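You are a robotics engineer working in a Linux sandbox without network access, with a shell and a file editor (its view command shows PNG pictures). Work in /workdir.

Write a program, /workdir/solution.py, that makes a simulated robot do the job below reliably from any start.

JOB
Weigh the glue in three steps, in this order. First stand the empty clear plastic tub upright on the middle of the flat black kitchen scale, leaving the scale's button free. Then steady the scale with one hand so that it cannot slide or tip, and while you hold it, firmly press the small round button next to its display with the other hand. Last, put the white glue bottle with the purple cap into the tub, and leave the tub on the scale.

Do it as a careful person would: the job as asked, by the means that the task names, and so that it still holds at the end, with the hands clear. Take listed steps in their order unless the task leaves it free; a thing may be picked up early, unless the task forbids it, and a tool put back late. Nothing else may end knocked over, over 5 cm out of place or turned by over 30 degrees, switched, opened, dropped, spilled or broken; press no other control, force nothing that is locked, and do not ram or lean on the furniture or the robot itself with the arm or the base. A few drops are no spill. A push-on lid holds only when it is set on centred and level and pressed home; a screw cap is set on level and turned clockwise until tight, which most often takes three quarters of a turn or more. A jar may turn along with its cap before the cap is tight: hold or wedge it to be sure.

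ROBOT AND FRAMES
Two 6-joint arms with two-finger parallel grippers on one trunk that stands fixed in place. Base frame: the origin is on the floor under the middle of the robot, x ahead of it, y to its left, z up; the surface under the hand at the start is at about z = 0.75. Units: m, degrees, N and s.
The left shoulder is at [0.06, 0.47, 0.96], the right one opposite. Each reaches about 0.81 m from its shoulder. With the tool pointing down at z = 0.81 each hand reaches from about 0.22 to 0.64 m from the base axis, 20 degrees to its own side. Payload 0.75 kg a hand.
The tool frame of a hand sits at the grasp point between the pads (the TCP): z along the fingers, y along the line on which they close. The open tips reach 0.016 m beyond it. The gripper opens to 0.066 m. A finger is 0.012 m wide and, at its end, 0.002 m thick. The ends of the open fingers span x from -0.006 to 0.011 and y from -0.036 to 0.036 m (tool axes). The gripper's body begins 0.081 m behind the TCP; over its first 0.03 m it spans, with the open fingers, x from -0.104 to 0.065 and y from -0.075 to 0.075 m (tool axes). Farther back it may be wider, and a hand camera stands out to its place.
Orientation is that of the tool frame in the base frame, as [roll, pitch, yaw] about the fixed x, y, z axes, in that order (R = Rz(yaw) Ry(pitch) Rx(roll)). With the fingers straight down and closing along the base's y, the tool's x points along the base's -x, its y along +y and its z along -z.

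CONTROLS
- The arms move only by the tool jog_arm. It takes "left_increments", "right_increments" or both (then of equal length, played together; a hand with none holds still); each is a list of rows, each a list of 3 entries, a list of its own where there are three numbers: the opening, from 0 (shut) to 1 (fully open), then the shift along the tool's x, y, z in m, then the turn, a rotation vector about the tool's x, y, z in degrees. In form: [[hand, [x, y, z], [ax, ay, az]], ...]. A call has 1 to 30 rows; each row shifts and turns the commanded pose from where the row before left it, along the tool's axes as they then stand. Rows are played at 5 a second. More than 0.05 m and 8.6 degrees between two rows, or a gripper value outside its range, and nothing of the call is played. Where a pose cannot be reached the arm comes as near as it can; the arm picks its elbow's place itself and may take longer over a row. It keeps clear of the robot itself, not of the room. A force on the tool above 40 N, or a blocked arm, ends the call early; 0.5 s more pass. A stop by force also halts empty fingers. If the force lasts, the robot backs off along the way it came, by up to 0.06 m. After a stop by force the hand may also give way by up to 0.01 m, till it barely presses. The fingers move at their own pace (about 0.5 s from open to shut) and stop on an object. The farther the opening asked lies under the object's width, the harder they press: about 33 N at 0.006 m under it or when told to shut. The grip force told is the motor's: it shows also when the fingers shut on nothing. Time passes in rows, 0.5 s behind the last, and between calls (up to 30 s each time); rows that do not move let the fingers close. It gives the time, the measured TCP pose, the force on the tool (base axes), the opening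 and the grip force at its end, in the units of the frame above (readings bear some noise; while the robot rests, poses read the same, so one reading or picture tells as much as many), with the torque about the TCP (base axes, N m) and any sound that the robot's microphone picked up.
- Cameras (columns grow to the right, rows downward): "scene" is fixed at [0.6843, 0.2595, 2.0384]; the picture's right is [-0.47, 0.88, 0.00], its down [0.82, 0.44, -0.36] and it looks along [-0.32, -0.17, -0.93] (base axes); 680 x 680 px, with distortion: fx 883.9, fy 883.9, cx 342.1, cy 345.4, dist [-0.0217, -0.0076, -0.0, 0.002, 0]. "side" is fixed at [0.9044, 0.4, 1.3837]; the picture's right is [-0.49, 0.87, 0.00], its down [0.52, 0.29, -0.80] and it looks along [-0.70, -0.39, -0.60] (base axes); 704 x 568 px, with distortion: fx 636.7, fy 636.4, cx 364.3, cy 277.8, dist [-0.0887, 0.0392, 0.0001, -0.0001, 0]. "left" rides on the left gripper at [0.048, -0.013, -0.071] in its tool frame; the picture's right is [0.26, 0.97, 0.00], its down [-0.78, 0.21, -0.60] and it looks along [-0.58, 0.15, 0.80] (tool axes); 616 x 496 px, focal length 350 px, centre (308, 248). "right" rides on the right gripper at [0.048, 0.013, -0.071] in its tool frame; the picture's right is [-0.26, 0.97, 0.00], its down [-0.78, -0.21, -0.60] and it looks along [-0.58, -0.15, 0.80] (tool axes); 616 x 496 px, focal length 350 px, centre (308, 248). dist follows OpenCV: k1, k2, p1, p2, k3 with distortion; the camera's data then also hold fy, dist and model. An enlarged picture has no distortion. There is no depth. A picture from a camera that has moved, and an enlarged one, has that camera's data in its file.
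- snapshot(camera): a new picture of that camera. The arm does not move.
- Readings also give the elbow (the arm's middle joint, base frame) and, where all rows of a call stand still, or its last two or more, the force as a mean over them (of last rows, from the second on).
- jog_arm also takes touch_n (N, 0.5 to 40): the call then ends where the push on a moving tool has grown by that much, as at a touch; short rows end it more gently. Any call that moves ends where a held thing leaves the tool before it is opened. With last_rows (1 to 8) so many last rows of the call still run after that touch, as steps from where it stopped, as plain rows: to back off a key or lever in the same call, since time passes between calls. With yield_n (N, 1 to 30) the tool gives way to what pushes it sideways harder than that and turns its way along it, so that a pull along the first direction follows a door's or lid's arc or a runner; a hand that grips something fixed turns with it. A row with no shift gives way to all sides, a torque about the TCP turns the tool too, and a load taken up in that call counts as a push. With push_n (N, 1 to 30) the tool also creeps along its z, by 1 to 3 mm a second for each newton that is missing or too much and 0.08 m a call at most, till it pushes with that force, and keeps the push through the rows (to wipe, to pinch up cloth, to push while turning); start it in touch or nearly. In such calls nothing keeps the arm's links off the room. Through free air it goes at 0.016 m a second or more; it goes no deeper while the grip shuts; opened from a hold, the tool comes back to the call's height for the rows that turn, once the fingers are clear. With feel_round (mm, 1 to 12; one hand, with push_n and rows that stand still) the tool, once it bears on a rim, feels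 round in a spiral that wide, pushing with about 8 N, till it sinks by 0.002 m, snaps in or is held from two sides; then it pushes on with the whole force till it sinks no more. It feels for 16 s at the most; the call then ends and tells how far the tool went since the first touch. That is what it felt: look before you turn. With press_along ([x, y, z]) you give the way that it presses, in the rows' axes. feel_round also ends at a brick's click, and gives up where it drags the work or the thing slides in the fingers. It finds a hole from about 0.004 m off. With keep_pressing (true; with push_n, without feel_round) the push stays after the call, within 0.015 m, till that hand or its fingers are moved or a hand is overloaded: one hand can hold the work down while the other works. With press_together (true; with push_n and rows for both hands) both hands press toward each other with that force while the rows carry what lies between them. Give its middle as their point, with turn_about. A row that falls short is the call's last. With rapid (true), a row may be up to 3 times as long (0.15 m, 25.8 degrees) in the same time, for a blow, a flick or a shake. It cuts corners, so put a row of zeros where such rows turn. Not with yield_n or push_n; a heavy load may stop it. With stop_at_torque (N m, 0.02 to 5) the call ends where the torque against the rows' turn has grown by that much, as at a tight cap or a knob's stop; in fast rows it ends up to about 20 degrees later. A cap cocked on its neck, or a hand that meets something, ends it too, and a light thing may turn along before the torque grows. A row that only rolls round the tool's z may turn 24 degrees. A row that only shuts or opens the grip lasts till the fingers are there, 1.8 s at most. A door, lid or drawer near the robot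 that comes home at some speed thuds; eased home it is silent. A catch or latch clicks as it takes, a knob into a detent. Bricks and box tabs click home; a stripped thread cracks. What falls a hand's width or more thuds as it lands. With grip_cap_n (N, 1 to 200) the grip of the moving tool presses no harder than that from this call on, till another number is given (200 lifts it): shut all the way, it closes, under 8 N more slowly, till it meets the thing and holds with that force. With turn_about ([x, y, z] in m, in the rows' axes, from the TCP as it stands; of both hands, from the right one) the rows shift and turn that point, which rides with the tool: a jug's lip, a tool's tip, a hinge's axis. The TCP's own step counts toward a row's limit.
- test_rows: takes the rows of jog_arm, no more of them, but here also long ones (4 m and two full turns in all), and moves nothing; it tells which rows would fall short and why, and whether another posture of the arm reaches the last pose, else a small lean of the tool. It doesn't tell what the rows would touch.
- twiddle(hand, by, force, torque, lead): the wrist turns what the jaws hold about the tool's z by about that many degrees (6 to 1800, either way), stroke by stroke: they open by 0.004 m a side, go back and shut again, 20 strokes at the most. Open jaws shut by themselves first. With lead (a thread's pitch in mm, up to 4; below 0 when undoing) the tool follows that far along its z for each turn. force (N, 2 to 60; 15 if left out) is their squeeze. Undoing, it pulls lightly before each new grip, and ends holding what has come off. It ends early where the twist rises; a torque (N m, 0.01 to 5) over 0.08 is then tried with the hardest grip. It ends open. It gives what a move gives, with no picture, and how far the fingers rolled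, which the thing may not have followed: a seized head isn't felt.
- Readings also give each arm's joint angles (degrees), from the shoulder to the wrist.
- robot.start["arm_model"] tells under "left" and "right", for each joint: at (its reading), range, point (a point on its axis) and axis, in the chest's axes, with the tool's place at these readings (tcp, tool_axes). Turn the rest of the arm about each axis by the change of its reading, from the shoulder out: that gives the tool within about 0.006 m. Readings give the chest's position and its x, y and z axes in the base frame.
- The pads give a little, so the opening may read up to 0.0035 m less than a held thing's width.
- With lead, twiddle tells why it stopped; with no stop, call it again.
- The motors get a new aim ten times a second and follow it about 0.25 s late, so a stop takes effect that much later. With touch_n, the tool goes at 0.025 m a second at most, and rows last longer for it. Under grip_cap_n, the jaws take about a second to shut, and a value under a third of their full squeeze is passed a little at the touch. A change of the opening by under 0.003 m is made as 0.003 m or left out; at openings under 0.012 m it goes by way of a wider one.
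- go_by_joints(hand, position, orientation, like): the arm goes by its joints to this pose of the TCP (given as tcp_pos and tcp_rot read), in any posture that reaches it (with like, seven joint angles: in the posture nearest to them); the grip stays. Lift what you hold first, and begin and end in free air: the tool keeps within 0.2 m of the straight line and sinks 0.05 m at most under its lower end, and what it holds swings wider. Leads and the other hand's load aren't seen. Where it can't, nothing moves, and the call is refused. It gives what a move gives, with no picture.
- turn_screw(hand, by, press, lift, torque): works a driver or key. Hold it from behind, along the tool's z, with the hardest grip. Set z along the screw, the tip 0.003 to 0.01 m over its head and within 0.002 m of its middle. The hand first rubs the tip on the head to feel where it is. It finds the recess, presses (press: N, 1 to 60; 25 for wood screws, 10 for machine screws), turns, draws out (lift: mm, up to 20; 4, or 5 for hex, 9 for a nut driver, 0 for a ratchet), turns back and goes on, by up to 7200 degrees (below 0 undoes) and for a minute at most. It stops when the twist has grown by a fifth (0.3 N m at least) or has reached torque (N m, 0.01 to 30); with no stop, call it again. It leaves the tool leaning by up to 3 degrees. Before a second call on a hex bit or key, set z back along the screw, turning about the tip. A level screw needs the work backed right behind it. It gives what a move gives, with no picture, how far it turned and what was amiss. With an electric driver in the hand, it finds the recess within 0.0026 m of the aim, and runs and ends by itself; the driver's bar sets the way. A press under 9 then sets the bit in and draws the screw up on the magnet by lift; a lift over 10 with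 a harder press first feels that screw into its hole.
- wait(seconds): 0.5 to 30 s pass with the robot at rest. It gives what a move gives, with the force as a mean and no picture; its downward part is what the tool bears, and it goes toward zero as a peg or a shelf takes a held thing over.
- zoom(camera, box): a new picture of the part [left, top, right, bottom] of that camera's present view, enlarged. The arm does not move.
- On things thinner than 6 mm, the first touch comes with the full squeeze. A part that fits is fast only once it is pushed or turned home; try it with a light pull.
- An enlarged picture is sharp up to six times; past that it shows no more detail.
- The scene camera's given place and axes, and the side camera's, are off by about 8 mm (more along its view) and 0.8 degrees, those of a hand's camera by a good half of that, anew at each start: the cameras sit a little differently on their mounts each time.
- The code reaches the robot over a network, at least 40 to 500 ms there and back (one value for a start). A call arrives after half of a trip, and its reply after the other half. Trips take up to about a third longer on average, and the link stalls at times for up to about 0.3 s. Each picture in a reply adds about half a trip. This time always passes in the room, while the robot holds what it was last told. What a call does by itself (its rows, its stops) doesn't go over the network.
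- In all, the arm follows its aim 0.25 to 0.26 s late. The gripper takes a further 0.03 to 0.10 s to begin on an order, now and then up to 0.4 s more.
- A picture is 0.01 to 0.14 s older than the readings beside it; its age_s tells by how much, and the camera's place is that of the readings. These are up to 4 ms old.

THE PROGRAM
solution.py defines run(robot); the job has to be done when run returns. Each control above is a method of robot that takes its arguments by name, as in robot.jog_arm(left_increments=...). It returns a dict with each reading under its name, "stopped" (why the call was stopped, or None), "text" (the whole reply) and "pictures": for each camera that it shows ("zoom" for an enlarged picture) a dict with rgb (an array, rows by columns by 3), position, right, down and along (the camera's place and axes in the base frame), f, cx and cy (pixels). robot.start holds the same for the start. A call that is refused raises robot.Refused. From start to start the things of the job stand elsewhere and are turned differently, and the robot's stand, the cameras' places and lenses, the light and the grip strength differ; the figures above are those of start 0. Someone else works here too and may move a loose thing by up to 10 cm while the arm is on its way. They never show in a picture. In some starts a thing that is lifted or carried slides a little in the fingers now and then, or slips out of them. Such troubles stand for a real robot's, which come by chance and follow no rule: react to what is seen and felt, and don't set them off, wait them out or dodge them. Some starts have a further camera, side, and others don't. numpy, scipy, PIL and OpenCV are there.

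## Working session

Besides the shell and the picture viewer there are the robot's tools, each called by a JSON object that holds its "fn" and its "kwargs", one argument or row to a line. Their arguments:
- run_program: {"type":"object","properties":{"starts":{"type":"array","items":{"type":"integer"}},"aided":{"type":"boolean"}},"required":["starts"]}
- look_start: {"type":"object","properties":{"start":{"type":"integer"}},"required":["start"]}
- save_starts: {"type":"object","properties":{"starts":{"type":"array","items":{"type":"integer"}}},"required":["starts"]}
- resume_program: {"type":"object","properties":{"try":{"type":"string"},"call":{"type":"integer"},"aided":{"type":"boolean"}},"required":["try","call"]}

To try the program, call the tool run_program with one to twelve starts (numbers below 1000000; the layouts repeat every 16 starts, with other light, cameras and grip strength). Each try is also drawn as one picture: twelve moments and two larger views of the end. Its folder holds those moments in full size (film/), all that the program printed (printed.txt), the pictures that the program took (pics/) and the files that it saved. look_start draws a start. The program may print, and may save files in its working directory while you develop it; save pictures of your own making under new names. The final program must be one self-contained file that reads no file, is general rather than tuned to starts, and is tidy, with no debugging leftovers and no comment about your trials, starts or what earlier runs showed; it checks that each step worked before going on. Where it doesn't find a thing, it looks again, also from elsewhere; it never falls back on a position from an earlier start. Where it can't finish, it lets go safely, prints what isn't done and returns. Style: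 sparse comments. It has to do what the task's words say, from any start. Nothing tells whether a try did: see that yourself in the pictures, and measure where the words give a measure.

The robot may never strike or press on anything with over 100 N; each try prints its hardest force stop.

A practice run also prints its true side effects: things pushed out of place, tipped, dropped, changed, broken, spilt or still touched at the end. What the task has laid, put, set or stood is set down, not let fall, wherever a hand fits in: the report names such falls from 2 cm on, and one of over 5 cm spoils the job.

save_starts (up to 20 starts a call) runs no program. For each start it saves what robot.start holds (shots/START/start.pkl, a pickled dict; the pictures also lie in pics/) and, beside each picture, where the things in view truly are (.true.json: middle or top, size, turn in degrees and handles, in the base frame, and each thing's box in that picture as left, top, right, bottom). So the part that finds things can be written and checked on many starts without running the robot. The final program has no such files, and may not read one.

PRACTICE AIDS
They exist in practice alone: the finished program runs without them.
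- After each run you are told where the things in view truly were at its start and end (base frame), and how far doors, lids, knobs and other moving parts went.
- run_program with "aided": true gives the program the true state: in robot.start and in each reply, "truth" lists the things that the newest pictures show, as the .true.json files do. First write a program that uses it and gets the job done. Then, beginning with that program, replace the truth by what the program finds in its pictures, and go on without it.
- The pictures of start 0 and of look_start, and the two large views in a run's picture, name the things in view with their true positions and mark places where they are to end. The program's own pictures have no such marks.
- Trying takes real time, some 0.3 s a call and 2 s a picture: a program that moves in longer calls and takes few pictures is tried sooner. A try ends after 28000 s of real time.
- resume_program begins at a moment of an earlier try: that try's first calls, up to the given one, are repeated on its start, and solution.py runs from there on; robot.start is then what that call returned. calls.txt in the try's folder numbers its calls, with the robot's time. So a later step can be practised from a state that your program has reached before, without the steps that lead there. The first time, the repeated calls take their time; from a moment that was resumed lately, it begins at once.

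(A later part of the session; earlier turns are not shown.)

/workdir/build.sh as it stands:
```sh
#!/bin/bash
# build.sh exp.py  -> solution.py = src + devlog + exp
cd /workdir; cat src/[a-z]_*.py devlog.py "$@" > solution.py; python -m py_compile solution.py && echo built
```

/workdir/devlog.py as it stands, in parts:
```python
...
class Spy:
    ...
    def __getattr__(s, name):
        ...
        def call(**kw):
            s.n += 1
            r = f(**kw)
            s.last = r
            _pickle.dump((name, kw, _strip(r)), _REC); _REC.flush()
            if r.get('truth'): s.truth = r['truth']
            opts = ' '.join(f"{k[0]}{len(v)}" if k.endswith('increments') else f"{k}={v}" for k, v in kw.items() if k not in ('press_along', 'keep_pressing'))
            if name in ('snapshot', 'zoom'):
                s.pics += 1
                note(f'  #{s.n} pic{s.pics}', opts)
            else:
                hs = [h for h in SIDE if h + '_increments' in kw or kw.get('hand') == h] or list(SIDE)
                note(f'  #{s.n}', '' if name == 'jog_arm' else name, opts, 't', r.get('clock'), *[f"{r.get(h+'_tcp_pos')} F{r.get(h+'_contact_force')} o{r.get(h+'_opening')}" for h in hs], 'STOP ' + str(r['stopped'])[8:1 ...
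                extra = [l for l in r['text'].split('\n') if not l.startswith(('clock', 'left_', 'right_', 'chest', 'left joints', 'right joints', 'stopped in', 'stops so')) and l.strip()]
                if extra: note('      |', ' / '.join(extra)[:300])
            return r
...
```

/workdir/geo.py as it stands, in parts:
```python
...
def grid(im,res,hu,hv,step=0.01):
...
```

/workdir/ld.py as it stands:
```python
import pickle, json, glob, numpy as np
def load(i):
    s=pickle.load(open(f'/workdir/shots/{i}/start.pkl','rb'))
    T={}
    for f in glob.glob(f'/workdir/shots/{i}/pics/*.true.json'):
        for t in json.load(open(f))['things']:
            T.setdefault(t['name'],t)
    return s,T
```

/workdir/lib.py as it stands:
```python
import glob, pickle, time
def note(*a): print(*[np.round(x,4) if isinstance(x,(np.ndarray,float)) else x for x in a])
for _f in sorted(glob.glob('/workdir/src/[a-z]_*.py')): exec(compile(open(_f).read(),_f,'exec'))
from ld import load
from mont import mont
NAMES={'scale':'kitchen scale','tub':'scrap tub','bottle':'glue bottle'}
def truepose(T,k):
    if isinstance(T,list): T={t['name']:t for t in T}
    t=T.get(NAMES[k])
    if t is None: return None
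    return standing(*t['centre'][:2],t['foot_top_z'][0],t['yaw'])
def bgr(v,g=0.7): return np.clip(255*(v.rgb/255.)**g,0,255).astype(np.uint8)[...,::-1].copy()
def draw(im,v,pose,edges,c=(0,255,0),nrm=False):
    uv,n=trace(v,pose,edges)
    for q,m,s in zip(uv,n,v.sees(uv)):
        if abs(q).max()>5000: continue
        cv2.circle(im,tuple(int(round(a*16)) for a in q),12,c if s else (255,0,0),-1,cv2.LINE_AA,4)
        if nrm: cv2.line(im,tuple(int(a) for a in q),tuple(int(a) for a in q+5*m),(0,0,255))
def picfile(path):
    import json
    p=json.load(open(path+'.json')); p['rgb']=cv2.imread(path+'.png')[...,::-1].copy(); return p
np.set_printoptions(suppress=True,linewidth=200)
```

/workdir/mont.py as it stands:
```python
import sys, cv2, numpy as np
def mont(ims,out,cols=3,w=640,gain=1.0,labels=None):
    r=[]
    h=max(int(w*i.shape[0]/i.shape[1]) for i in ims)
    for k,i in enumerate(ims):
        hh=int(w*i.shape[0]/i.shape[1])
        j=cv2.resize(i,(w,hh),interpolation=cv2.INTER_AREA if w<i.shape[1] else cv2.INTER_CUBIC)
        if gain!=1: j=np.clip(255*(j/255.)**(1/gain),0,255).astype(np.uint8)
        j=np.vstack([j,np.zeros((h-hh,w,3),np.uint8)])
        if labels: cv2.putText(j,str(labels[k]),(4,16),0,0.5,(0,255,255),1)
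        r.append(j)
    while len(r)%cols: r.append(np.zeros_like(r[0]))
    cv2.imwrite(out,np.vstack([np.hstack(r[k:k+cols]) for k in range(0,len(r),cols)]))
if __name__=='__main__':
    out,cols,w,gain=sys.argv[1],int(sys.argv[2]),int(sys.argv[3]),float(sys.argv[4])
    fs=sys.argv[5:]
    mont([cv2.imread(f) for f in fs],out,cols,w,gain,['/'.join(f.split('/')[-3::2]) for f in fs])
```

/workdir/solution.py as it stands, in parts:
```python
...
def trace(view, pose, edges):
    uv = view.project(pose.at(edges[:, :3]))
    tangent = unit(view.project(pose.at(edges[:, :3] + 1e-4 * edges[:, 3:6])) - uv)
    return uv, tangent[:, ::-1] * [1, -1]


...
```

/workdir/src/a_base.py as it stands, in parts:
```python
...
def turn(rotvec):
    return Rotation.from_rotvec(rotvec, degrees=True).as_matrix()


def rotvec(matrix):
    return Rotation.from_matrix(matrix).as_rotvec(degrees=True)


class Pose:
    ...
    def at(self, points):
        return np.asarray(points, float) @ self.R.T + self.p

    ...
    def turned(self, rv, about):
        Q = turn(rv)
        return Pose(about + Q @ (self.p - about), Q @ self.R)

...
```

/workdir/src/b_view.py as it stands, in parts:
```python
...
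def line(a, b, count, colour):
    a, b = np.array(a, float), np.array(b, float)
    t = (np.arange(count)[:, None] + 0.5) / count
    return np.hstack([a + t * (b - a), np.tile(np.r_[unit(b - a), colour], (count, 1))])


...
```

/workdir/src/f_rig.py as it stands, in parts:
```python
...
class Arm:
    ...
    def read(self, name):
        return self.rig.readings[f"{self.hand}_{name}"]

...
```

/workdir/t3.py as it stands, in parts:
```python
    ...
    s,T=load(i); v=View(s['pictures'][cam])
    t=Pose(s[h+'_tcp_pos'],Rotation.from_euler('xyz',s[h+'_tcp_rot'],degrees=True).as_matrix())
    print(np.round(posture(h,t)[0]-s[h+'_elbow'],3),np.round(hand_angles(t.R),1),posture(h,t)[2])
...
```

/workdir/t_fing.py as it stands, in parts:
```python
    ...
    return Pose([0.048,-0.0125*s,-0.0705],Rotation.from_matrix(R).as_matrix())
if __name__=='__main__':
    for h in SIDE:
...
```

```bash
cd /workdir
grep -v '^  #' runs/009_start1/trace.txt | cut -c1-150; echo; sed -n '/^plan/,$p' runs/009_start1/trace.txt | grep '^  #' | grep -v pic | head -42 | cut -c1-130
```

```text
mount [0.0419, -0.0097, -0.0675] 0.9876
mount [0.052, 0.0182, -0.0767] 0.9768
    see scene scale [0.437, -0.055, 0.752] yaw -64 lean 0.0 found 0.87 seen 1.00 err [3, -26, -7] yaw 0 truetilt 0
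    see scene tub [0.4, 0.233, 0.774] yaw 137 lean 0.0 found 0.97 seen 1.00 err [3, -24, -11] yaw 0 truetilt 0
    see scene glue bottle [0.407, -0.409, 0.834] yaw 88 lean 0.0 found 0.83 seen 1.00 err [3, -27, -3] yaw -1 truetilt 0
    see left scale [0.431, -0.034, 0.76] yaw -63 lean 3.7 found 0.92 seen 0.78 err [-3, -5, 1] yaw 1 truetilt 0
    see right scale [0.426, -0.03, 0.754] yaw -63 lean 2.1 found 0.92 seen 0.95 err [-8, -1, -5] yaw 1 truetilt 0
    see scene scale [0.437, -0.055, 0.751] yaw -64 lean 0.0 found 0.87 seen 1.00 err [3, -26, -8] yaw 0 truetilt 0
    see side scale [0.445, -0.024, 0.75] yaw -63 lean 0.0 found 0.94 seen 1.00 err [11, 5, -9] yaw 1 truetilt 0
bearings left [3.1, -1.9, -0.8] [0.0002, -0.0027, 0.0018]
bearings right [0.1692, -2.1421, -0.6716] [-0.0002, 0.0027, -0.0003]
    see scene scale [0.436, -0.028, 0.76] yaw -64 lean 0.0 found 0.86 seen 1.00 err [2, 1, 1] yaw 0 truetilt 0
    see scene tub [0.398, 0.26, 0.782] yaw 137 lean 0.0 found 0.97 seen 1.00 err [1, 3, -3] yaw 0 truetilt 0
    see scene glue bottle [0.406, -0.384, 0.839] yaw 89 lean 0.0 found 0.84 seen 1.00 err [2, -2, 2] yaw -0 truetilt 0
tub on scale [-0.2744, 0.0946, -0.0028] -159.3039
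plan 1.5481 left [0.09, -0.0, 0.056] [47.1, -0.0, -7.0] [26.5, -0.0, -7.0]
    see left tub [0.4, 0.255, 0.785] yaw 138 lean 0.2 found 0.98 seen 0.21 err [3, -2, 0] yaw 1 truetilt 0
    see left tub [0.4, 0.257, 0.79] yaw 139 lean 0.8 found 0.98 seen 0.23 err [3, 0, 5] yaw 2 truetilt 0
    see left tub [0.401, 0.261, 0.791] yaw 140 lean 1.8 found 0.96 seen 0.19 err [4, 4, 6] yaw 3 truetilt 0
    see right tub [0.454, -0.018, 0.827] yaw 117 lean 4.1 found 0.68 seen 0.78 err [4, -1, 9] yaw 1 truetilt 4
    see right scale [0.437, -0.022, 0.765] yaw -63 lean 0.5 found 0.92 seen 0.66 err [3, 7, 6] yaw 1 truetilt 0
    see right tub [0.454, -0.018, 0.832] yaw 117 lean 2.2 found 0.62 seen 0.80 err [5, -5, 11] yaw 1 truetilt 2
    see right scale [0.437, -0.022, 0.765] yaw -63 lean 0.6 found 0.92 seen 0.66 err [3, 7, 6] yaw 1 truetilt 0
    see right tub [0.454, -0.016, 0.826] yaw 117 lean 1.4 found 0.60 seen 0.81 err [5, -6, 12] yaw 1 truetilt 4
    see right scale [0.437, -0.022, 0.765] yaw -63 lean 0.6 found 0.92 seen 0.66 err [3, 7, 6] yaw 1 truetilt 0
set down, height 0.0057
    see scene scale [0.436, -0.028, 0.76] yaw -64 lean 0.0 found 0.89 seen 0.86 err [2, 1, 1] yaw 0 truetilt 0
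    see scene tub [0.449, -0.008, 0.806] yaw 115 lean 0.0 found 0.82 seen 1.00 err [2, 3, 3] yaw -0 truetilt 0
    see scene glue bottle [0.406, -0.384, 0.839] yaw 89 lean 0.0 found 0.84 seen 1.00 err [2, -2, 2] yaw -0 truetilt 0
tub on scale [-0.0122, 0.0207, 0.0203] 178.3422
plan 0.6368 right [0.0, 0.06, 0.056] [115.4, 9.9, -7.0] [117.1, 9.9, -7.0]
    see right tub [0.448, -0.007, 0.806] yaw 115 lean 1.2 found 0.96 seen 0.55 err [1, 4, 3] yaw 0 truetilt 0
    see right tub [0.45, -0.011, 0.806] yaw 115 lean 1.7 found 0.91 seen 0.44 err [3, 0, 3] yaw 0 truetilt 0
    see right tub [0.45, -0.013, 0.805] yaw 115 lean 1.9 found 0.89 seen 0.35 err [3, -2, 2] yaw 0 truetilt 0
    see left tub [0.459, -0.018, 0.828] yaw 118 lean 5.0 found 0.78 seen 0.72 err [13, 2, 10] yaw 2 truetilt 5
    see left scale [0.45, -0.029, 0.767] yaw -62 lean 1.5 found 0.97 seen 0.33 err [16, 0, 8] yaw 2 truetilt 0
    see left tub [0.466, -0.021, 0.832] yaw 118 lean 1.3 found 0.76 seen 0.72 err [12, 2, 10] yaw 1 truetilt 1
    see left scale [0.45, -0.029, 0.768] yaw -62 lean 1.8 found 0.98 seen 0.42 err [16, 0, 9] yaw 2 truetilt 0
    see left tub [0.465, -0.019, 0.829] yaw 118 lean 1.7 found 0.76 seen 0.72 err [13, 2, 10] yaw 1 truetilt 0
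    see left scale [0.45, -0.029, 0.767] yaw -62 lean 1.9 found 0.98 seen 0.37 err [16, 0, 8] yaw 2 truetilt 0
set down, height 0.0146
    see scene scale [0.435, -0.028, 0.76] yaw -64 lean 0.0 found 0.88 seen 0.87 err [1, 1, 1] yaw 0 truetilt 0
    see scene tub [0.456, -0.015, 0.806] yaw 117 lean 0.0 found 0.79 seen 1.00 err [1, 3, 3] yaw -0 truetilt 0
    see scene glue bottle [0.406, -0.384, 0.839] yaw 89 lean 0.0 found 0.84 seen 1.00 err [2, -2, 2] yaw -0 truetilt 0
tub on scale [-0.0019, 0.0241, 0.0203] -179.6434
press plan 1.6235
    see left scale [0.435, -0.023, 0.756] yaw -63 lean 1.7 found 0.92 seen 0.62 err [1, 6, -3] yaw 1 truetilt 0
    see left scale [0.437, -0.022, 0.756] yaw -63 lean 1.7 found 0.99 seen 0.46 err [3, 7, -3] yaw 1 truetilt 0
bear left [0.0016, -0.0013, 0.0003]
    see right scale [0.443, -0.026, 0.77] yaw -64 lean 1.8 found 0.91 seen 0.63 err [9, 3, 11] yaw 0 truetilt 0
    see right scale [0.442, -0.026, 0.769] yaw -64 lean 2.3 found 0.90 seen 0.62 err [8, 3, 10] yaw 0 truetilt 0
      | heard: click
bear right [0.0011, 0.0013, -0.0034]
    see scene scale [0.436, -0.028, 0.76] yaw -64 lean 0.0 found 0.88 seen 0.87 err [2, 1, 1] yaw 0 truetilt 0
    see scene tub [0.456, -0.015, 0.806] yaw 117 lean 0.0 found 0.80 seen 1.00 err [1, 3, 3] yaw -0 truetilt 0
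    see scene glue bottle [0.406, -0.384, 0.839] yaw 89 lean 0.0 found 0.84 seen 1.00 err [2, -2, 2] yaw -0 truetilt 0
tub on scale [-0.0023, 0.0241, 0.0202] -179.6057
bottle in tub [-0.3066, 0.2109, -0.0198] 0.001
plan 0.9684 right [0.0, 0.0, 0.139] [-31.2, 30.0, -0.0] [41.7, 30.0, -0.0]
    see right glue bottle [0.401, -0.383, 0.832] yaw 87 lean 0.5 found 0.84 seen 0.68 err [-3, -1, -5] yaw -2 truetilt 0
    see right glue bottle [0.402, -0.384, 0.833] yaw 87 lean 0.8 found 0.83 seen 0.74 err [-2, -2, -4] yaw -2 truetilt 0
    see right glue bottle [0.402, -0.385, 0.834] yaw 87 lean 0.9 found 0.82 seen 0.73 err [-2, -3, -3] yaw -2 truetilt 0
    see left glue bottle [0.461, -0.027, 0.956] yaw 146 lean 2.6 found 0.63 seen 0.53 err [14, -10, 5] yaw -27 truetilt 4
    see left tub [0.464, -0.023, 0.815] yaw 117 lean 1.6 found 0.81 seen 0.84 err [9, -5, 12] yaw 0 truetilt 0
    see left glue bottle [0.456, -0.028, 0.962] yaw 168 lean 5.6 found 0.76 seen 0.53 err [11, -10, 8] yaw -21 truetilt 5
    see left tub [0.465, -0.022, 0.816] yaw 117 lean 2.1 found 0.83 seen 0.79 err [10, -4, 13] yaw 0 truetilt 0
    see left glue bottle [0.472, -0.029, 0.889] yaw 161 lean 5.6 found 0.56 seen 0.47 err [18, -18, 12] yaw -23 truetilt 3
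    see left tub [0.465, -0.023, 0.815] yaw 117 lean 2.5 found 0.90 seen 0.84 err [10, -5, 12] yaw 0 truetilt 0
set down, height 0.01
    see scene scale [0.435, -0.028, 0.76] yaw -64 lean 0.0 found 0.89 seen 0.87 err [1, 1, 1] yaw 0 truetilt 0
    see scene tub [0.456, -0.015, 0.806] yaw 117 lean 0.0 found 0.80 seen 1.00 err [1, 3, 3] yaw -0 truetilt 0
    see scene glue bottle [0.455, -0.011, 0.859] yaw 2 lean 0.0 found 0.64 seen 1.00 err [1, 3, 0] yaw -2 truetilt 0
tub on scale [-0.0021, 0.0241, 0.0203] -179.6817
bottle in tub [0.004, -0.0008, 0.0003] 0.0014

  #22  r14 t 33.8 [0.4013, -0.1475, 0.9702] F[-13.7, -12.3, -4.1] o0.0661 
  #23  l2 t 35.1 [0.2943, 0.6023, 1.0797] F[-7.2, -6.1, -6.2] o0.0529 
  #24  l9 t 37.8 [0.327, 0.3347, 0.9049] F[1.9, 0.3, 7.2] o0.0529 
  #26  l3 t 39.4 [0.3275, 0.3215, 0.8552] F[2.2, -0.8, 7.6] o0.0529 
  #28  l4 touch_n=10 t 42.3 [0.3328, 0.3186, 0.8063] F[3.8, -0.4, 8.0] o0.0529 
  #30  l1 t 43.7 [0.3299, 0.3215, 0.803] F[8.4, -5.1, 0.3] o0.0529 
  #31  l1 t 44.8 [0.3292, 0.3239, 0.8036] F[12.0, -6.4, -6.3] o0.0529 
  #32  l1 t 45.7 [0.3308, 0.3231, 0.8075] F[5.8, -4.6, -8.4] o0.0529 
  #33  l2 t 47.0 [0.3315, 0.323, 0.8088] F[6.7, -4.8, -0.5] o0.0031 
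  #34  l2 t 48.1 [0.3266, 0.3252, 0.8363] F[-2.2, -0.6, -13.1] o0.0028 
  #35  l16 t 52.0 [0.4176, 0.0686, 0.8563] F[-14.7, 15.8, -1.6] o0.0028 
  #36  l2 t 53.1 [0.4119, 0.0641, 0.8453] F[-15.2, 17.1, -1.5] o0.0028 
  #38  l1 t 54.6 [0.4081, 0.0665, 0.8274] F[14.4, -17.6, -3.6] o0.0031 
  #39  l2 t 55.7 [0.4101, 0.0689, 0.8385] F[13.0, -14.3, -7.4] o0.0028 
  #40  l1 t 56.6 [0.4113, 0.0701, 0.8431] F[15.9, -17.4, -4.9] o0.0028 
  #42  l1 t 57.9 [0.4107, 0.0746, 0.8336] F[15.3, -16.6, -6.0] o0.0028 
  #44  l8 touch_n=5 t 60.5 [0.416, 0.0717, 0.8315] F[5.8, -6.2, -0.1] o0.0028 STOP in row 8 (left hand): the force on the tool cha
  #45  l7 touch_n=5 t 62.3 [0.4115, 0.0747, 0.8236] F[-9.9, 11.1, -2.0] o0.0028 STOP in row 6 (left hand): the force on the tool c
  #46  l5 touch_n=5 t 63.6 [0.4104, 0.0757, 0.8233] F[-9.6, 10.3, -2.1] o0.0028 STOP in row 3 (left hand): the force on the tool c
  #47  l2 t 64.9 [0.4116, 0.0743, 0.8262] F[-10.8, 12.4, -0.6] o0.0529 
  #48  l3 t 66.2 [0.4032, 0.0823, 0.8699] F[6.4, -6.8, -6.1] o0.0529 
  #49  r14 t 70.0 [0.3002, -0.6007, 1.076] F[-11.1, 5.8, -10.2] o0.0661 
  #50  l3 t 71.3 [0.3937, 0.0923, 0.9252] F[-1.2, -0.5, -9.3] o0.0529 
  #51  l14 t 75.0 [0.2926, 0.6024, 1.0786] F[-9.7, -7.7, -9.6] o0.0529 
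  #52  l2 t 76.3 [0.2919, 0.6047, 1.079] F[-10.1, -5.0, -9.3] o0.0658 
  #57  l15 t 82.0 [0.3944, 0.1375, 0.9365] F[-12.4, 9.0, -1.9] o0.0658 
  #58  r2 t 83.3 [0.3005, -0.6032, 1.0774] F[-6.4, 3.9, -4.6] o0.0529 
  #59  r19 t 88.1 [0.3884, -0.0631, 0.9186] F[-13.9, -16.5, -2.6] o0.0529 
  #61  r3 t 89.8 [0.3958, -0.0441, 0.8819] F[4.2, 4.3, 7.3] o0.0529 
  #62  r1 t 90.8 [0.3905, -0.0479, 0.8716] F[6.7, 6.1, 5.7] o0.0529 
  #64  r4 touch_n=10 t 93.8 [0.3913, -0.0431, 0.8266] F[10.5, 10.7, -1.8] o0.0529 STOP in row 4 (right hand): the force on the too
  #66  r1 t 95.0 [0.3931, -0.0421, 0.8272] F[1.5, 3.4, -1.8] o0.0529 
  #67  r2 t 96.6 [0.3955, -0.0409, 0.8274] F[6.5, 7.9, 0.5] o0.0036 
  #68  r1 t 97.5 [0.3907, -0.0452, 0.8356] F[-1.8, -1.6, -8.3] o0.0031 
  #69  r1 t 98.5 [0.3909, -0.0443, 0.8421] F[-0.1, -0.9, -10.8] o0.0031 
  #70  r8 t 100.9 [0.3979, -0.0472, 0.8738] F[-15.7, -16.8, -1.5] o0.0031 
  #71  r3 t 102.2 [0.3971, -0.0496, 0.8476] F[-15.6, -18.3, -0.8] o0.0031 
  #73  r1 t 103.6 [0.3989, -0.0518, 0.8313] F[15.5, 17.9, -3.4] o0.0031 
  #74  r2 t 104.7 [0.4026, -0.0544, 0.844] F[16.2, 18.3, -4.9] o0.0031 
  #75  r1 t 105.6 [0.4039, -0.055, 0.8466] F[13.1, 13.2, -6.4] o0.0031 
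  #77  r1 t 106.8 [0.4024, -0.053, 0.8439] F[15.9, 16.3, -3.8] o0.0031 
  #79  r8 touch_n=5 t 109.4 [0.4041, -0.0511, 0.8397] F[-2.5, -1.0, -1.8] o0.0031 STOP in row 7 (right hand): the force on the too
```

```bash
cd /workdir && cat > t8.py <<'EOF'
exec(open('lib.py').read())
import sys
def replies(run):
    out=[]
    with open(run+'/replies.pkl','rb') as f:
        while True:
            try: out.append(pickle.load(f))
            except EOFError: return out
def jac(model,angles,tcp):
    P=Pose(); cols=[]
    for j,a in zip(model['joints'],angles):
        pt,ax=P.at(j['point']),P.R@np.array(j['axis'])
        cols.append((pt,ax)); P=P.turned(ax*(a-j['at']),pt)
    end=P.at(model['tcp'])
    return np.array([np.r_[np.cross(ax,end-pt),ax] for pt,ax in cols]).T,end
if __name__=='__main__':
    Rp=replies(sys.argv[1]); st=Rp[0][2]
    print(st['arm_model']['left'])
EOF
python t8.py runs/009_start1
```

```text
{'at': [59.54, 7.83, 0.0, 72.21, 0.04, 100.63, 59.49], 'range': [[-175.0, 175.0], [-104.0, 70.0], [0.0, 0.0], [2.0, 178.0], [-175.0, 175.0], [-105.0, 126.0], [-175.0, 175.0]], 'point': [[0.06, 0.47, -0.048], [0.06, 0.47, 0.0], [0.06, 0.47, 0.0], [0.1106, 0.3839, 0.2891], [0.2105, 0.2141, 0.3237], [0.2604, 0.1292, 0.341], [0.2597, 0.1302, 0.2362]], 'axis': [[0.0, 0.0, -1.0], [0.862, 0.5069, 0.0], [0.0, 0.0, 0.0], [0.862, 0.5069, 0.0], [-0.4993, 0.849, -0.173], [0.8621, 0.5068, -0.0006], [0.0065, -0.0098, 0.9999]], 'slides': [False, False, False, False, False, False, False], 'tcp': [0.2592, 0.1312, 0.1413], 'tool_axes': [[-1.0, 0.0003, 0.0057], [0.0003, 1.0, 0.0098], [-0.0057, 0.0098, -0.9999]]}
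```

```bash
cd /workdir && cat > t8.py <<'EOF'
exec(open('lib.py').read())
import sys
def replies(run):
    out=[]
    with open(run+'/replies.pkl','rb') as f:
        while True:
            try: out.append(pickle.load(f))
            except EOFError: return out
def jac(model,angles):
    P=Pose(); cols=[]
    for pt,ax,at,a in zip(model['point'],model['axis'],model['at'],angles):
        if not any(ax): continue
        pt,ax=P.at(pt),P.R@ax
        cols.append((pt,ax)); P=P.turned(ax*(a-at),pt)
    end=P.at(model['tcp'])
    return np.array([np.r_[np.cross(ax,end-pt),ax] for pt,ax in cols]).T,end
def rp(r,h): return Pose(r[h+'_tcp_pos'],Rotation.from_euler('xyz',r[h+'_tcp_rot'],degrees=True).as_matrix())
if __name__=='__main__':
    import matplotlib; matplotlib.use('Agg'); import matplotlib.pyplot as plt
    X=[]
    for run in sys.argv[1:]:
        Rp=replies(run); st=Rp[0][2]; last=st
        for name,kw,r in Rp[1:]:
            if name!='jog_arm': continue
            h='left' if 'left_increments' in kw else 'right'; rows=kw[h+'_increments']
            A,B=rp(last,h),rp(r,h); C=A
            for g,p,w in rows: C=C@Pose(p,turn(w))
            J0,_=jac(st['arm_model'][h],last[h+'_joint angles']); J1,_=jac(st['arm_model'][h],r[h+'_joint angles'])
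            t0=J0.T@np.r_[last[h+'_contact_force'],last[h+'_torque']]; t1=J1.T@np.r_[r[h+'_contact_force'],r[h+'_torque']]
            dq=np.delete(np.array(r[h+'_joint angles'])-last[h+'_joint angles'],2)
            de=np.degrees(np.linalg.solve(J1,np.r_[C.p-B.p,np.radians(rotvec(C.R@B.R.T))]))
            small=np.linalg.norm(C.p-A.p)<0.07 and not r['stopped'] and 'push_n' not in kw
            X.append((dq,de,t0,t1,small,'push_n' in kw)); last=r
    dq,de,t0,t1,sm,pu=[np.array(a) for a in zip(*X)]
    fig,ax=plt.subplots(2,6,figsize=(20,7))
    for j in range(6):
        ax[0,j].plot((t1-t0)[sm,j],de[sm,j],'.'); ax[0,j].grid(); k=np.polyfit((t1-t0)[sm,j],de[sm,j],1); ax[0,j].set_title('de[deg] vs dtau %.2f'%k[0])
        ax[1,j].plot(np.arcsinh(dq[~pu,j]*2),t1[~pu,j],'.'); ax[1,j].grid(); ax[1,j].set_title('tau vs asinh(2dq)')
    plt.tight_layout(); plt.savefig('m0.png',dpi=90)
EOF
python t8.py runs/009_start1
```

```text
Traceback (most recent call last):
  File "/workdir/t8.py", line 19, in <module>
    import matplotlib; matplotlib.use('Agg'); import matplotlib.pyplot as plt
    ^^^^^^^^^^^^^^^^^
ModuleNotFoundError: No module named 'matplotlib'
```

```bash
cd /workdir && cat > plot.py <<'EOF'
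import cv2, numpy as np
def scatter(x,y,title='',W=320,H=260,c=None):
    im=np.full((H,W,3),255,np.uint8); x=np.asarray(x,float); y=np.asarray(y,float)
    xl,xh,yl,yh=min(x.min(),0),max(x.max(),0),min(y.min(),0),max(y.max(),0)
    f=lambda a,b:(int(10+(W-20)*(a-xl)/(xh-xl+1e-9)),int(H-20-(H-45)*(b-yl)/(yh-yl+1e-9)))
    cv2.line(im,f(xl,0),f(xh,0),(180,180,180)); cv2.line(im,f(0,yl),f(0,yh),(180,180,180))
    for k,(a,b) in enumerate(zip(x,y)): cv2.circle(im,f(a,b),2,(200,0,0) if c is None or not c[k] else (0,0,220),-1)
    cv2.putText(im,title,(4,14),0,0.42,(0,0,0)); cv2.putText(im,f'x {xl:.2f}..{xh:.2f} y {yl:.2f}..{yh:.2f}',(4,H-5),0,0.42,(0,0,0))
    cv2.rectangle(im,(0,0),(W-1,H-1),(0,0,0)); return im
EOF
python - <<'EOF'
s=open('/workdir/t8.py').read()
s=s.replace("import matplotlib; matplotlib.use('Agg'); import matplotlib.pyplot as plt","from plot import scatter")
s=s[:s.index("    fig,ax=")]+'''    a=[scatter((t1-t0)[sm,j],de[sm,j],'de[deg] vs dtau %.2f'%np.polyfit((t1-t0)[sm,j],de[sm,j],1)[0]) for j in range(6)]
    b=[scatter(np.arcsinh(dq[~pu,j]*2),t1[~pu,j],'tau vs asinh(2dq)') for j in range(6)]
    cv2.imwrite('m0.png',np.vstack([np.hstack(a),np.hstack(b)]))
'''
open('/workdir/t8.py','w').write(s)
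EOF
python t8.py runs/009_start1
```

```text
(no output)
```

View /workdir/m0.png

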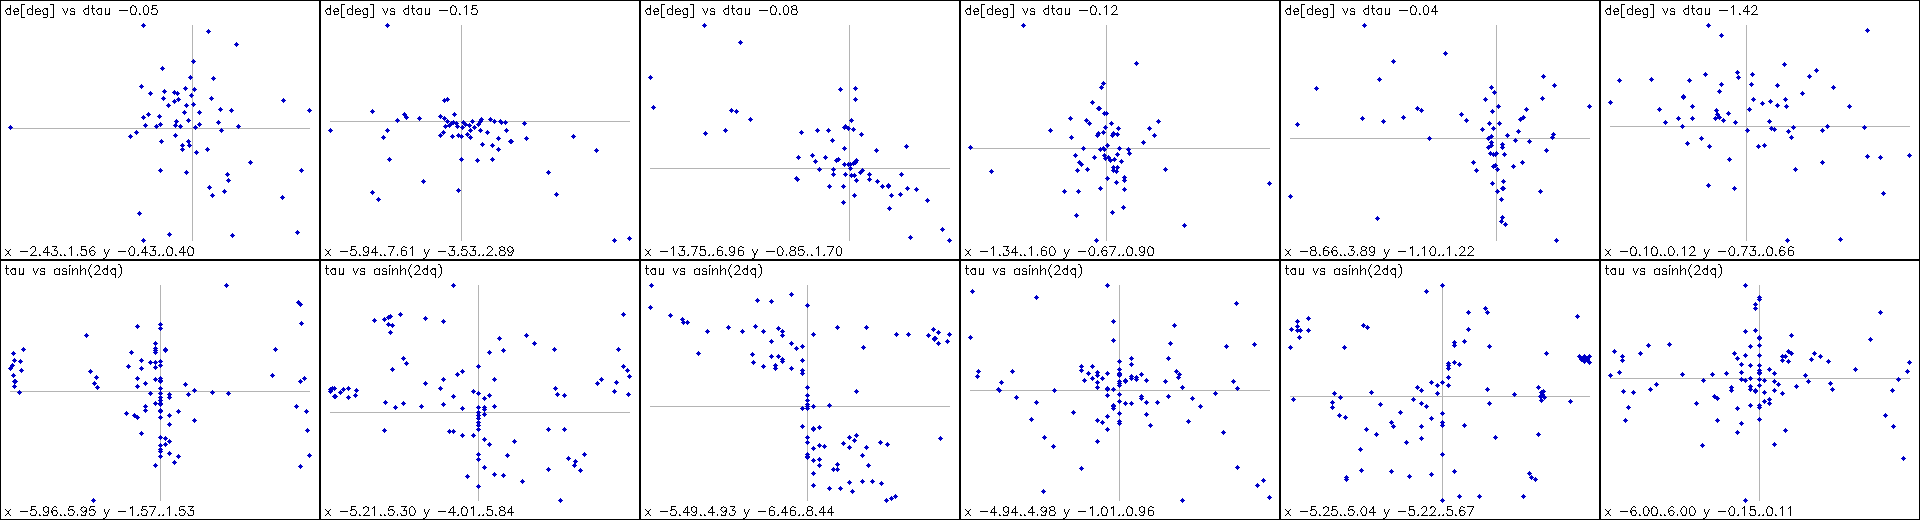

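```bash
cd /workdir && cat > t9.py <<'EOF'
from t8 import *
from plot import scatter
for run in sys.argv[1:]:
    Rp=replies(run); st=Rp[0][2]; last=st; n=0
    for name,kw,r in Rp[1:]:
        n+=1
        if name!='jog_arm': continue
        h='left' if 'left_increments' in kw else 'right'; rows=kw[h+'_increments']
        A,B=rp(last,h),rp(r,h); C=A
        for g,p,w in rows: C=C@Pose(p,turn(w))
        J1,_=jac(st['arm_model'][h],r[h+'_joint angles'])
        dq=np.delete(np.array(r[h+'_joint angles'])-last[h+'_joint angles'],2)
        de=np.degrees(np.linalg.solve(J1,np.r_[C.p-B.p,np.radians(rotvec(C.R@B.R.T))]))
        tau=J1[:3,:3].T@r[h+'_contact_force']
        if 24<=n<=48 or 68<=n<=80: print(n,h[0],len(rows),'cmd',np.round(dq+de,1),'got',np.round(dq,1),'de',np.round(de,1),'tau',np.round(tau,1),'S' if r['stopped'] else '')
        last=r
EOF
python t9.py runs/009_start1
```

```text
24 l 9 cmd [ 55.7  10.3  26.2   4.4 -42.5  79. ] got [ 55.2  10.3  25.3   3.6 -41.7  79. ] de [ 0.5 -0.   0.9  0.8 -0.8 -0. ] tau [-0.3 -2.2 -2.6] 
26 l 3 cmd [  1.9   7.7   3.    1.8 -11.2   0.5] got [  2.    7.5   3.1   2.  -11.    0.6] de [-0.1  0.2 -0.1 -0.2 -0.2 -0.1] tau [-0.1 -2.6 -2.8] 
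28 l 4 cmd [  0.3   8.3   1.9   2.1 -10.7  -1.9] got [  0.2   8.7   1.9   2.8 -11.2  -2.5] de [ 0.1 -0.4  0.  -0.7  0.5  0.6] tau [-0.5 -3.  -3.2] 
30 l 1 cmd [-0.4 -1.   0.9 -0.2 -0.7  0.3] got [ 0.   0.1  0.6 -0.8 -0.4  1. ] de [-0.4 -1.1  0.3  0.6 -0.3 -0.7] tau [ 0.1 -1.6 -4.4] 
31 l 1 cmd [-0.4 -1.   0.3  0.5 -0.3 -0.5] got [-0.5 -0.3  0.5  0.4 -0.4 -0.4] de [ 0.1 -0.7 -0.2  0.1  0.1 -0.1] tau [-0.  -0.2 -4.8] 
32 l 1 cmd [ 0.1 -0.7 -0.1  0.3  0.  -0.3] got [ 0.  -0.8  0.2  0.3 -0.2 -0.5] de [ 0.1  0.1 -0.3 -0.   0.2  0.2] tau [ 0.4  1.5 -1.5] 
33 l 2 cmd [ 0.  -0.1 -0.  -0.1 -0.   0.2] got [-0.1 -0.3  0.   0.2  0.  -0.5] de [ 0.1  0.2 -0.  -0.3 -0.   0.7] tau [ 0.3 -1.1 -3.5] 
34 l 2 cmd [ 0.1 -5.6 -1.6 -2.6  7.4  3.4] got [ 0.  -5.2 -0.8 -2.1  6.7  2.8] de [ 0.1 -0.4 -0.8 -0.5  0.7  0.6] tau [0.5 4.2 3.7] 
35 l 16 cmd [ 22.2  35.1 -60.1  -3.5  24.6   3.7] got [ 21.7  33.9 -60.3  -4.5  25.    4.5] de [ 0.5  1.2  0.2  1.  -0.4 -0.8] tau [0.2 3.1 7.1] 
36 l 2 cmd [ 0.5  1.3  0.1  1.  -0.4 -0.8] got [ 0.6  1.7 -0.8  0.6  0.5 -0.5] de [-0.1 -0.4  0.9  0.4 -0.9 -0.3] tau [0.1 3.4 7.6] 
38 l 1 cmd [-0.4 -2.7  5.9  0.7 -6.6 -1.3] got [-0.1 -0.6  5.2  1.3 -6.8 -1.6] de [-0.3 -2.1  0.7 -0.6  0.2  0.3] tau [ 0.3 -1.1 -6.5] 
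39 l 2 cmd [-0.3 -2.2  0.8 -0.5  0.   0.3] got [-0.3 -1.6  0.6 -0.2  0.2 -0.1] de [ 0.  -0.6  0.2 -0.3 -0.2  0.4] tau [-0.2  1.6 -4.1] 
40 l 1 cmd [ 0.  -0.6  0.2 -0.3 -0.1  0.3] got [ 0.  -0.8  0.4 -0.6 -0.2  0.3] de [ 0.   0.2 -0.2  0.3  0.1  0. ] tau [-0.2 -0.1 -6.2] 
42 l 1 cmd [ 0.1 -0.6  3.7 -0.6 -4.8 -0.2] got [ 0.  -0.5  3.2 -0.5 -4.1  0. ] de [ 0.1 -0.1  0.5 -0.1 -0.7 -0.2] tau [-0.2  0.3 -5.8] 
44 l 8 cmd [ 0.1  2.4  1.7  0.  -4.5 -0.7] got [ 0.  -0.1  1.  -0.5 -3.4 -0.2] de [ 0.1  2.5  0.7  0.5 -1.1 -0.5] tau [-0.1 -1.  -2.8] S
45 l 7 cmd [ 0.1  2.6  0.5  0.6 -0.8 -0.5] got [ 0.   0.5  0.6  0.5  0.2 -0.4] de [ 0.1  2.1 -0.1  0.1 -1.  -0.1] tau [0.  3.1 5.7] S
46 l 5 cmd [ 0.1  2.  -0.   0.1 -1.1 -0.1] got [ 0.   0.2 -0.5  0.   1.2 -0.3] de [ 0.1  1.8  0.5  0.1 -2.3  0.2] tau [0.2 3.  5.5] S
47 l 2 cmd [-0.   0.  -0.   0.  -0.1 -0. ] got [ 0.   0.  -0.6 -0.1  0.4  0. ] de [-0.   0.   0.6  0.1 -0.5 -0. ] tau [-0.1  2.5  5.8] 
48 l 3 cmd [-0.2 -7.2  0.5 -0.4  6.8  0.8] got [ 0.  -5.2 -0.1 -0.4  6.6  0.8] de [-0.2 -2.   0.6 -0.   0.2 -0. ] tau [-0.1  2.3 -1.1] 
68 r 1 cmd [ 0.  -1.7 -1.  -0.1  3.5  0.5] got [ 0.  -0.8 -0.3  0.   2.9  0.2] de [ 0.  -0.9 -0.7 -0.1  0.6  0.3] tau [0.2 4.8 3.3] 
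69 r 1 cmd [ 0.  -1.  -0.6 -0.1  0.6  0.4] got [ 0.  -0.5 -0.6  0.   1.1  0.6] de [ 0.  -0.5 -0.  -0.1 -0.5 -0.2] tau [-0.3  5.9  3.5] 
70 r 8 cmd [-0.4 -0.6 -0.3 -1.4  1.4 -1.2] got [-0.5 -3.5  0.  -1.1  1.1 -1.3] de [ 0.1  2.9 -0.3 -0.3  0.3  0.1] tau [1.  2.8 7.3] 
71 r 3 cmd [ 0.1  3.1 -0.6 -0.2  0.5  0.1] got [ 0.   3.6 -1.4 -0.3  1.   0.1] de [ 0.1 -0.5  0.8  0.1 -0.5 -0. ] tau [0.4 3.1 7.7] 
73 r 1 cmd [-0.9 -2.8  5.7  1.7 -7.5 -3.2] got [-0.6 -0.5  4.6  1.6 -6.9 -3.1] de [-0.3 -2.3  1.1  0.1 -0.6 -0.1] tau [-0.4 -1.2 -6.7] 
74 r 2 cmd [-0.3 -2.1  1.   0.  -0.5 -0.1] got [-0.5 -1.8  1.1  0.2 -0.7 -0.2] de [ 0.2 -0.3 -0.1 -0.2  0.2  0.1] tau [-0.5 -0.2 -6.4] 
75 r 1 cmd [ 0.2 -0.4 -0.2 -0.2  0.2  0.1] got [ 0.  -0.4  0.  -0.4  0.   0.1] de [ 0.2  0.  -0.2  0.2  0.2  0. ] tau [-0.9  1.3 -4. ] 
77 r 1 cmd [ 0.4  0.1  1.2 -0.5 -1.7  0.6] got [ 0.4  0.   0.7 -0.4 -1.4  0.3] de [ 0.   0.1  0.5 -0.1 -0.3  0.3] tau [-1.  -0.6 -6.2] 
79 r 8 cmd [ 0.1  2.5  1.6  0.2 -3.9 -0.4] got [ 0.1 -0.1  1.3  0.2 -2.9  0. ] de [ 0.   2.6  0.3  0.  -1.  -0.4] tau [0.7 1.3 1.4] S
80 r 7 cmd [-0.   2.5  0.4  0.1 -1.2 -0.4] got [ 0.   0.   0.  -0.2  0.   0.1] de [-0.   2.5  0.4  0.3 -1.2 -0.5] tau [-0.8 -1.1 -2.9] S
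```

```bash
cd /workdir/runs/009_start1 && ls fit_* | tr '\n' ' '; python ../../mont.py ../../m0.png 3 640 1.0 fit_037_right_tub.jpg fit_043_right_tub.jpg fit_078_left_tub.jpg $(ls fit_1*_left_tle.jpg) 
```

```text
fit_006_scene_ale.jpg fit_007_scene_tub.jpg fit_008_scene_tle.jpg fit_011_left_ale.jpg fit_012_right_ale.jpg fit_016_scene_ale.jpg fit_017_side_ale.jpg fit_019_scene_ale.jpg fit_020_scene_tub.jpg fit_021_scene_tle.jpg fit_025_left_tub.jpg fit_027_left_tub.jpg fit_029_left_tub.jpg fit_037_right_ale.jpg fit_037_right_tub.jpg fit_041_right_ale.jpg fit_041_right_tub.jpg fit_043_right_ale.jpg fit_043_right_tub.jpg fit_054_scene_ale.jpg fit_055_scene_tub.jpg fit_056_scene_tle.jpg fit_060_right_tub.jpg fit_063_right_tub.jpg fit_065_right_tub.jpg fit_072_left_ale.jpg fit_072_left_tub.jpg fit_076_left_ale.jpg fit_076_left_tub.jpg fit_078_left_ale.jpg fit_078_left_tub.jpg fit_089_scene_ale.jpg fit_090_scene_tub.jpg fit_091_scene_tle.jpg fit_095_left_ale.jpg fit_099_left_ale.jpg fit_105_right_ale.jpg fit_107_right_ale.jpg fit_121_scene_ale.jpg fit_122_scene_tub.jpg fit_123_scene_tle.jpg fit_126_right_tle.jpg fit_129_right_tle.jpg fit_132_right_tle.jpg fit_139_left_tle.jpg fit_139_left_tub.jpg fit_144_left_tle.jpg fit_144_left_tub.jpg fit_147_left_tle.jpg fit_147_left_tub.jpg fit_155_scene_ale.jpg fit_156_scene_tub.jpg fit_157_scene_tle.jpg 
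```

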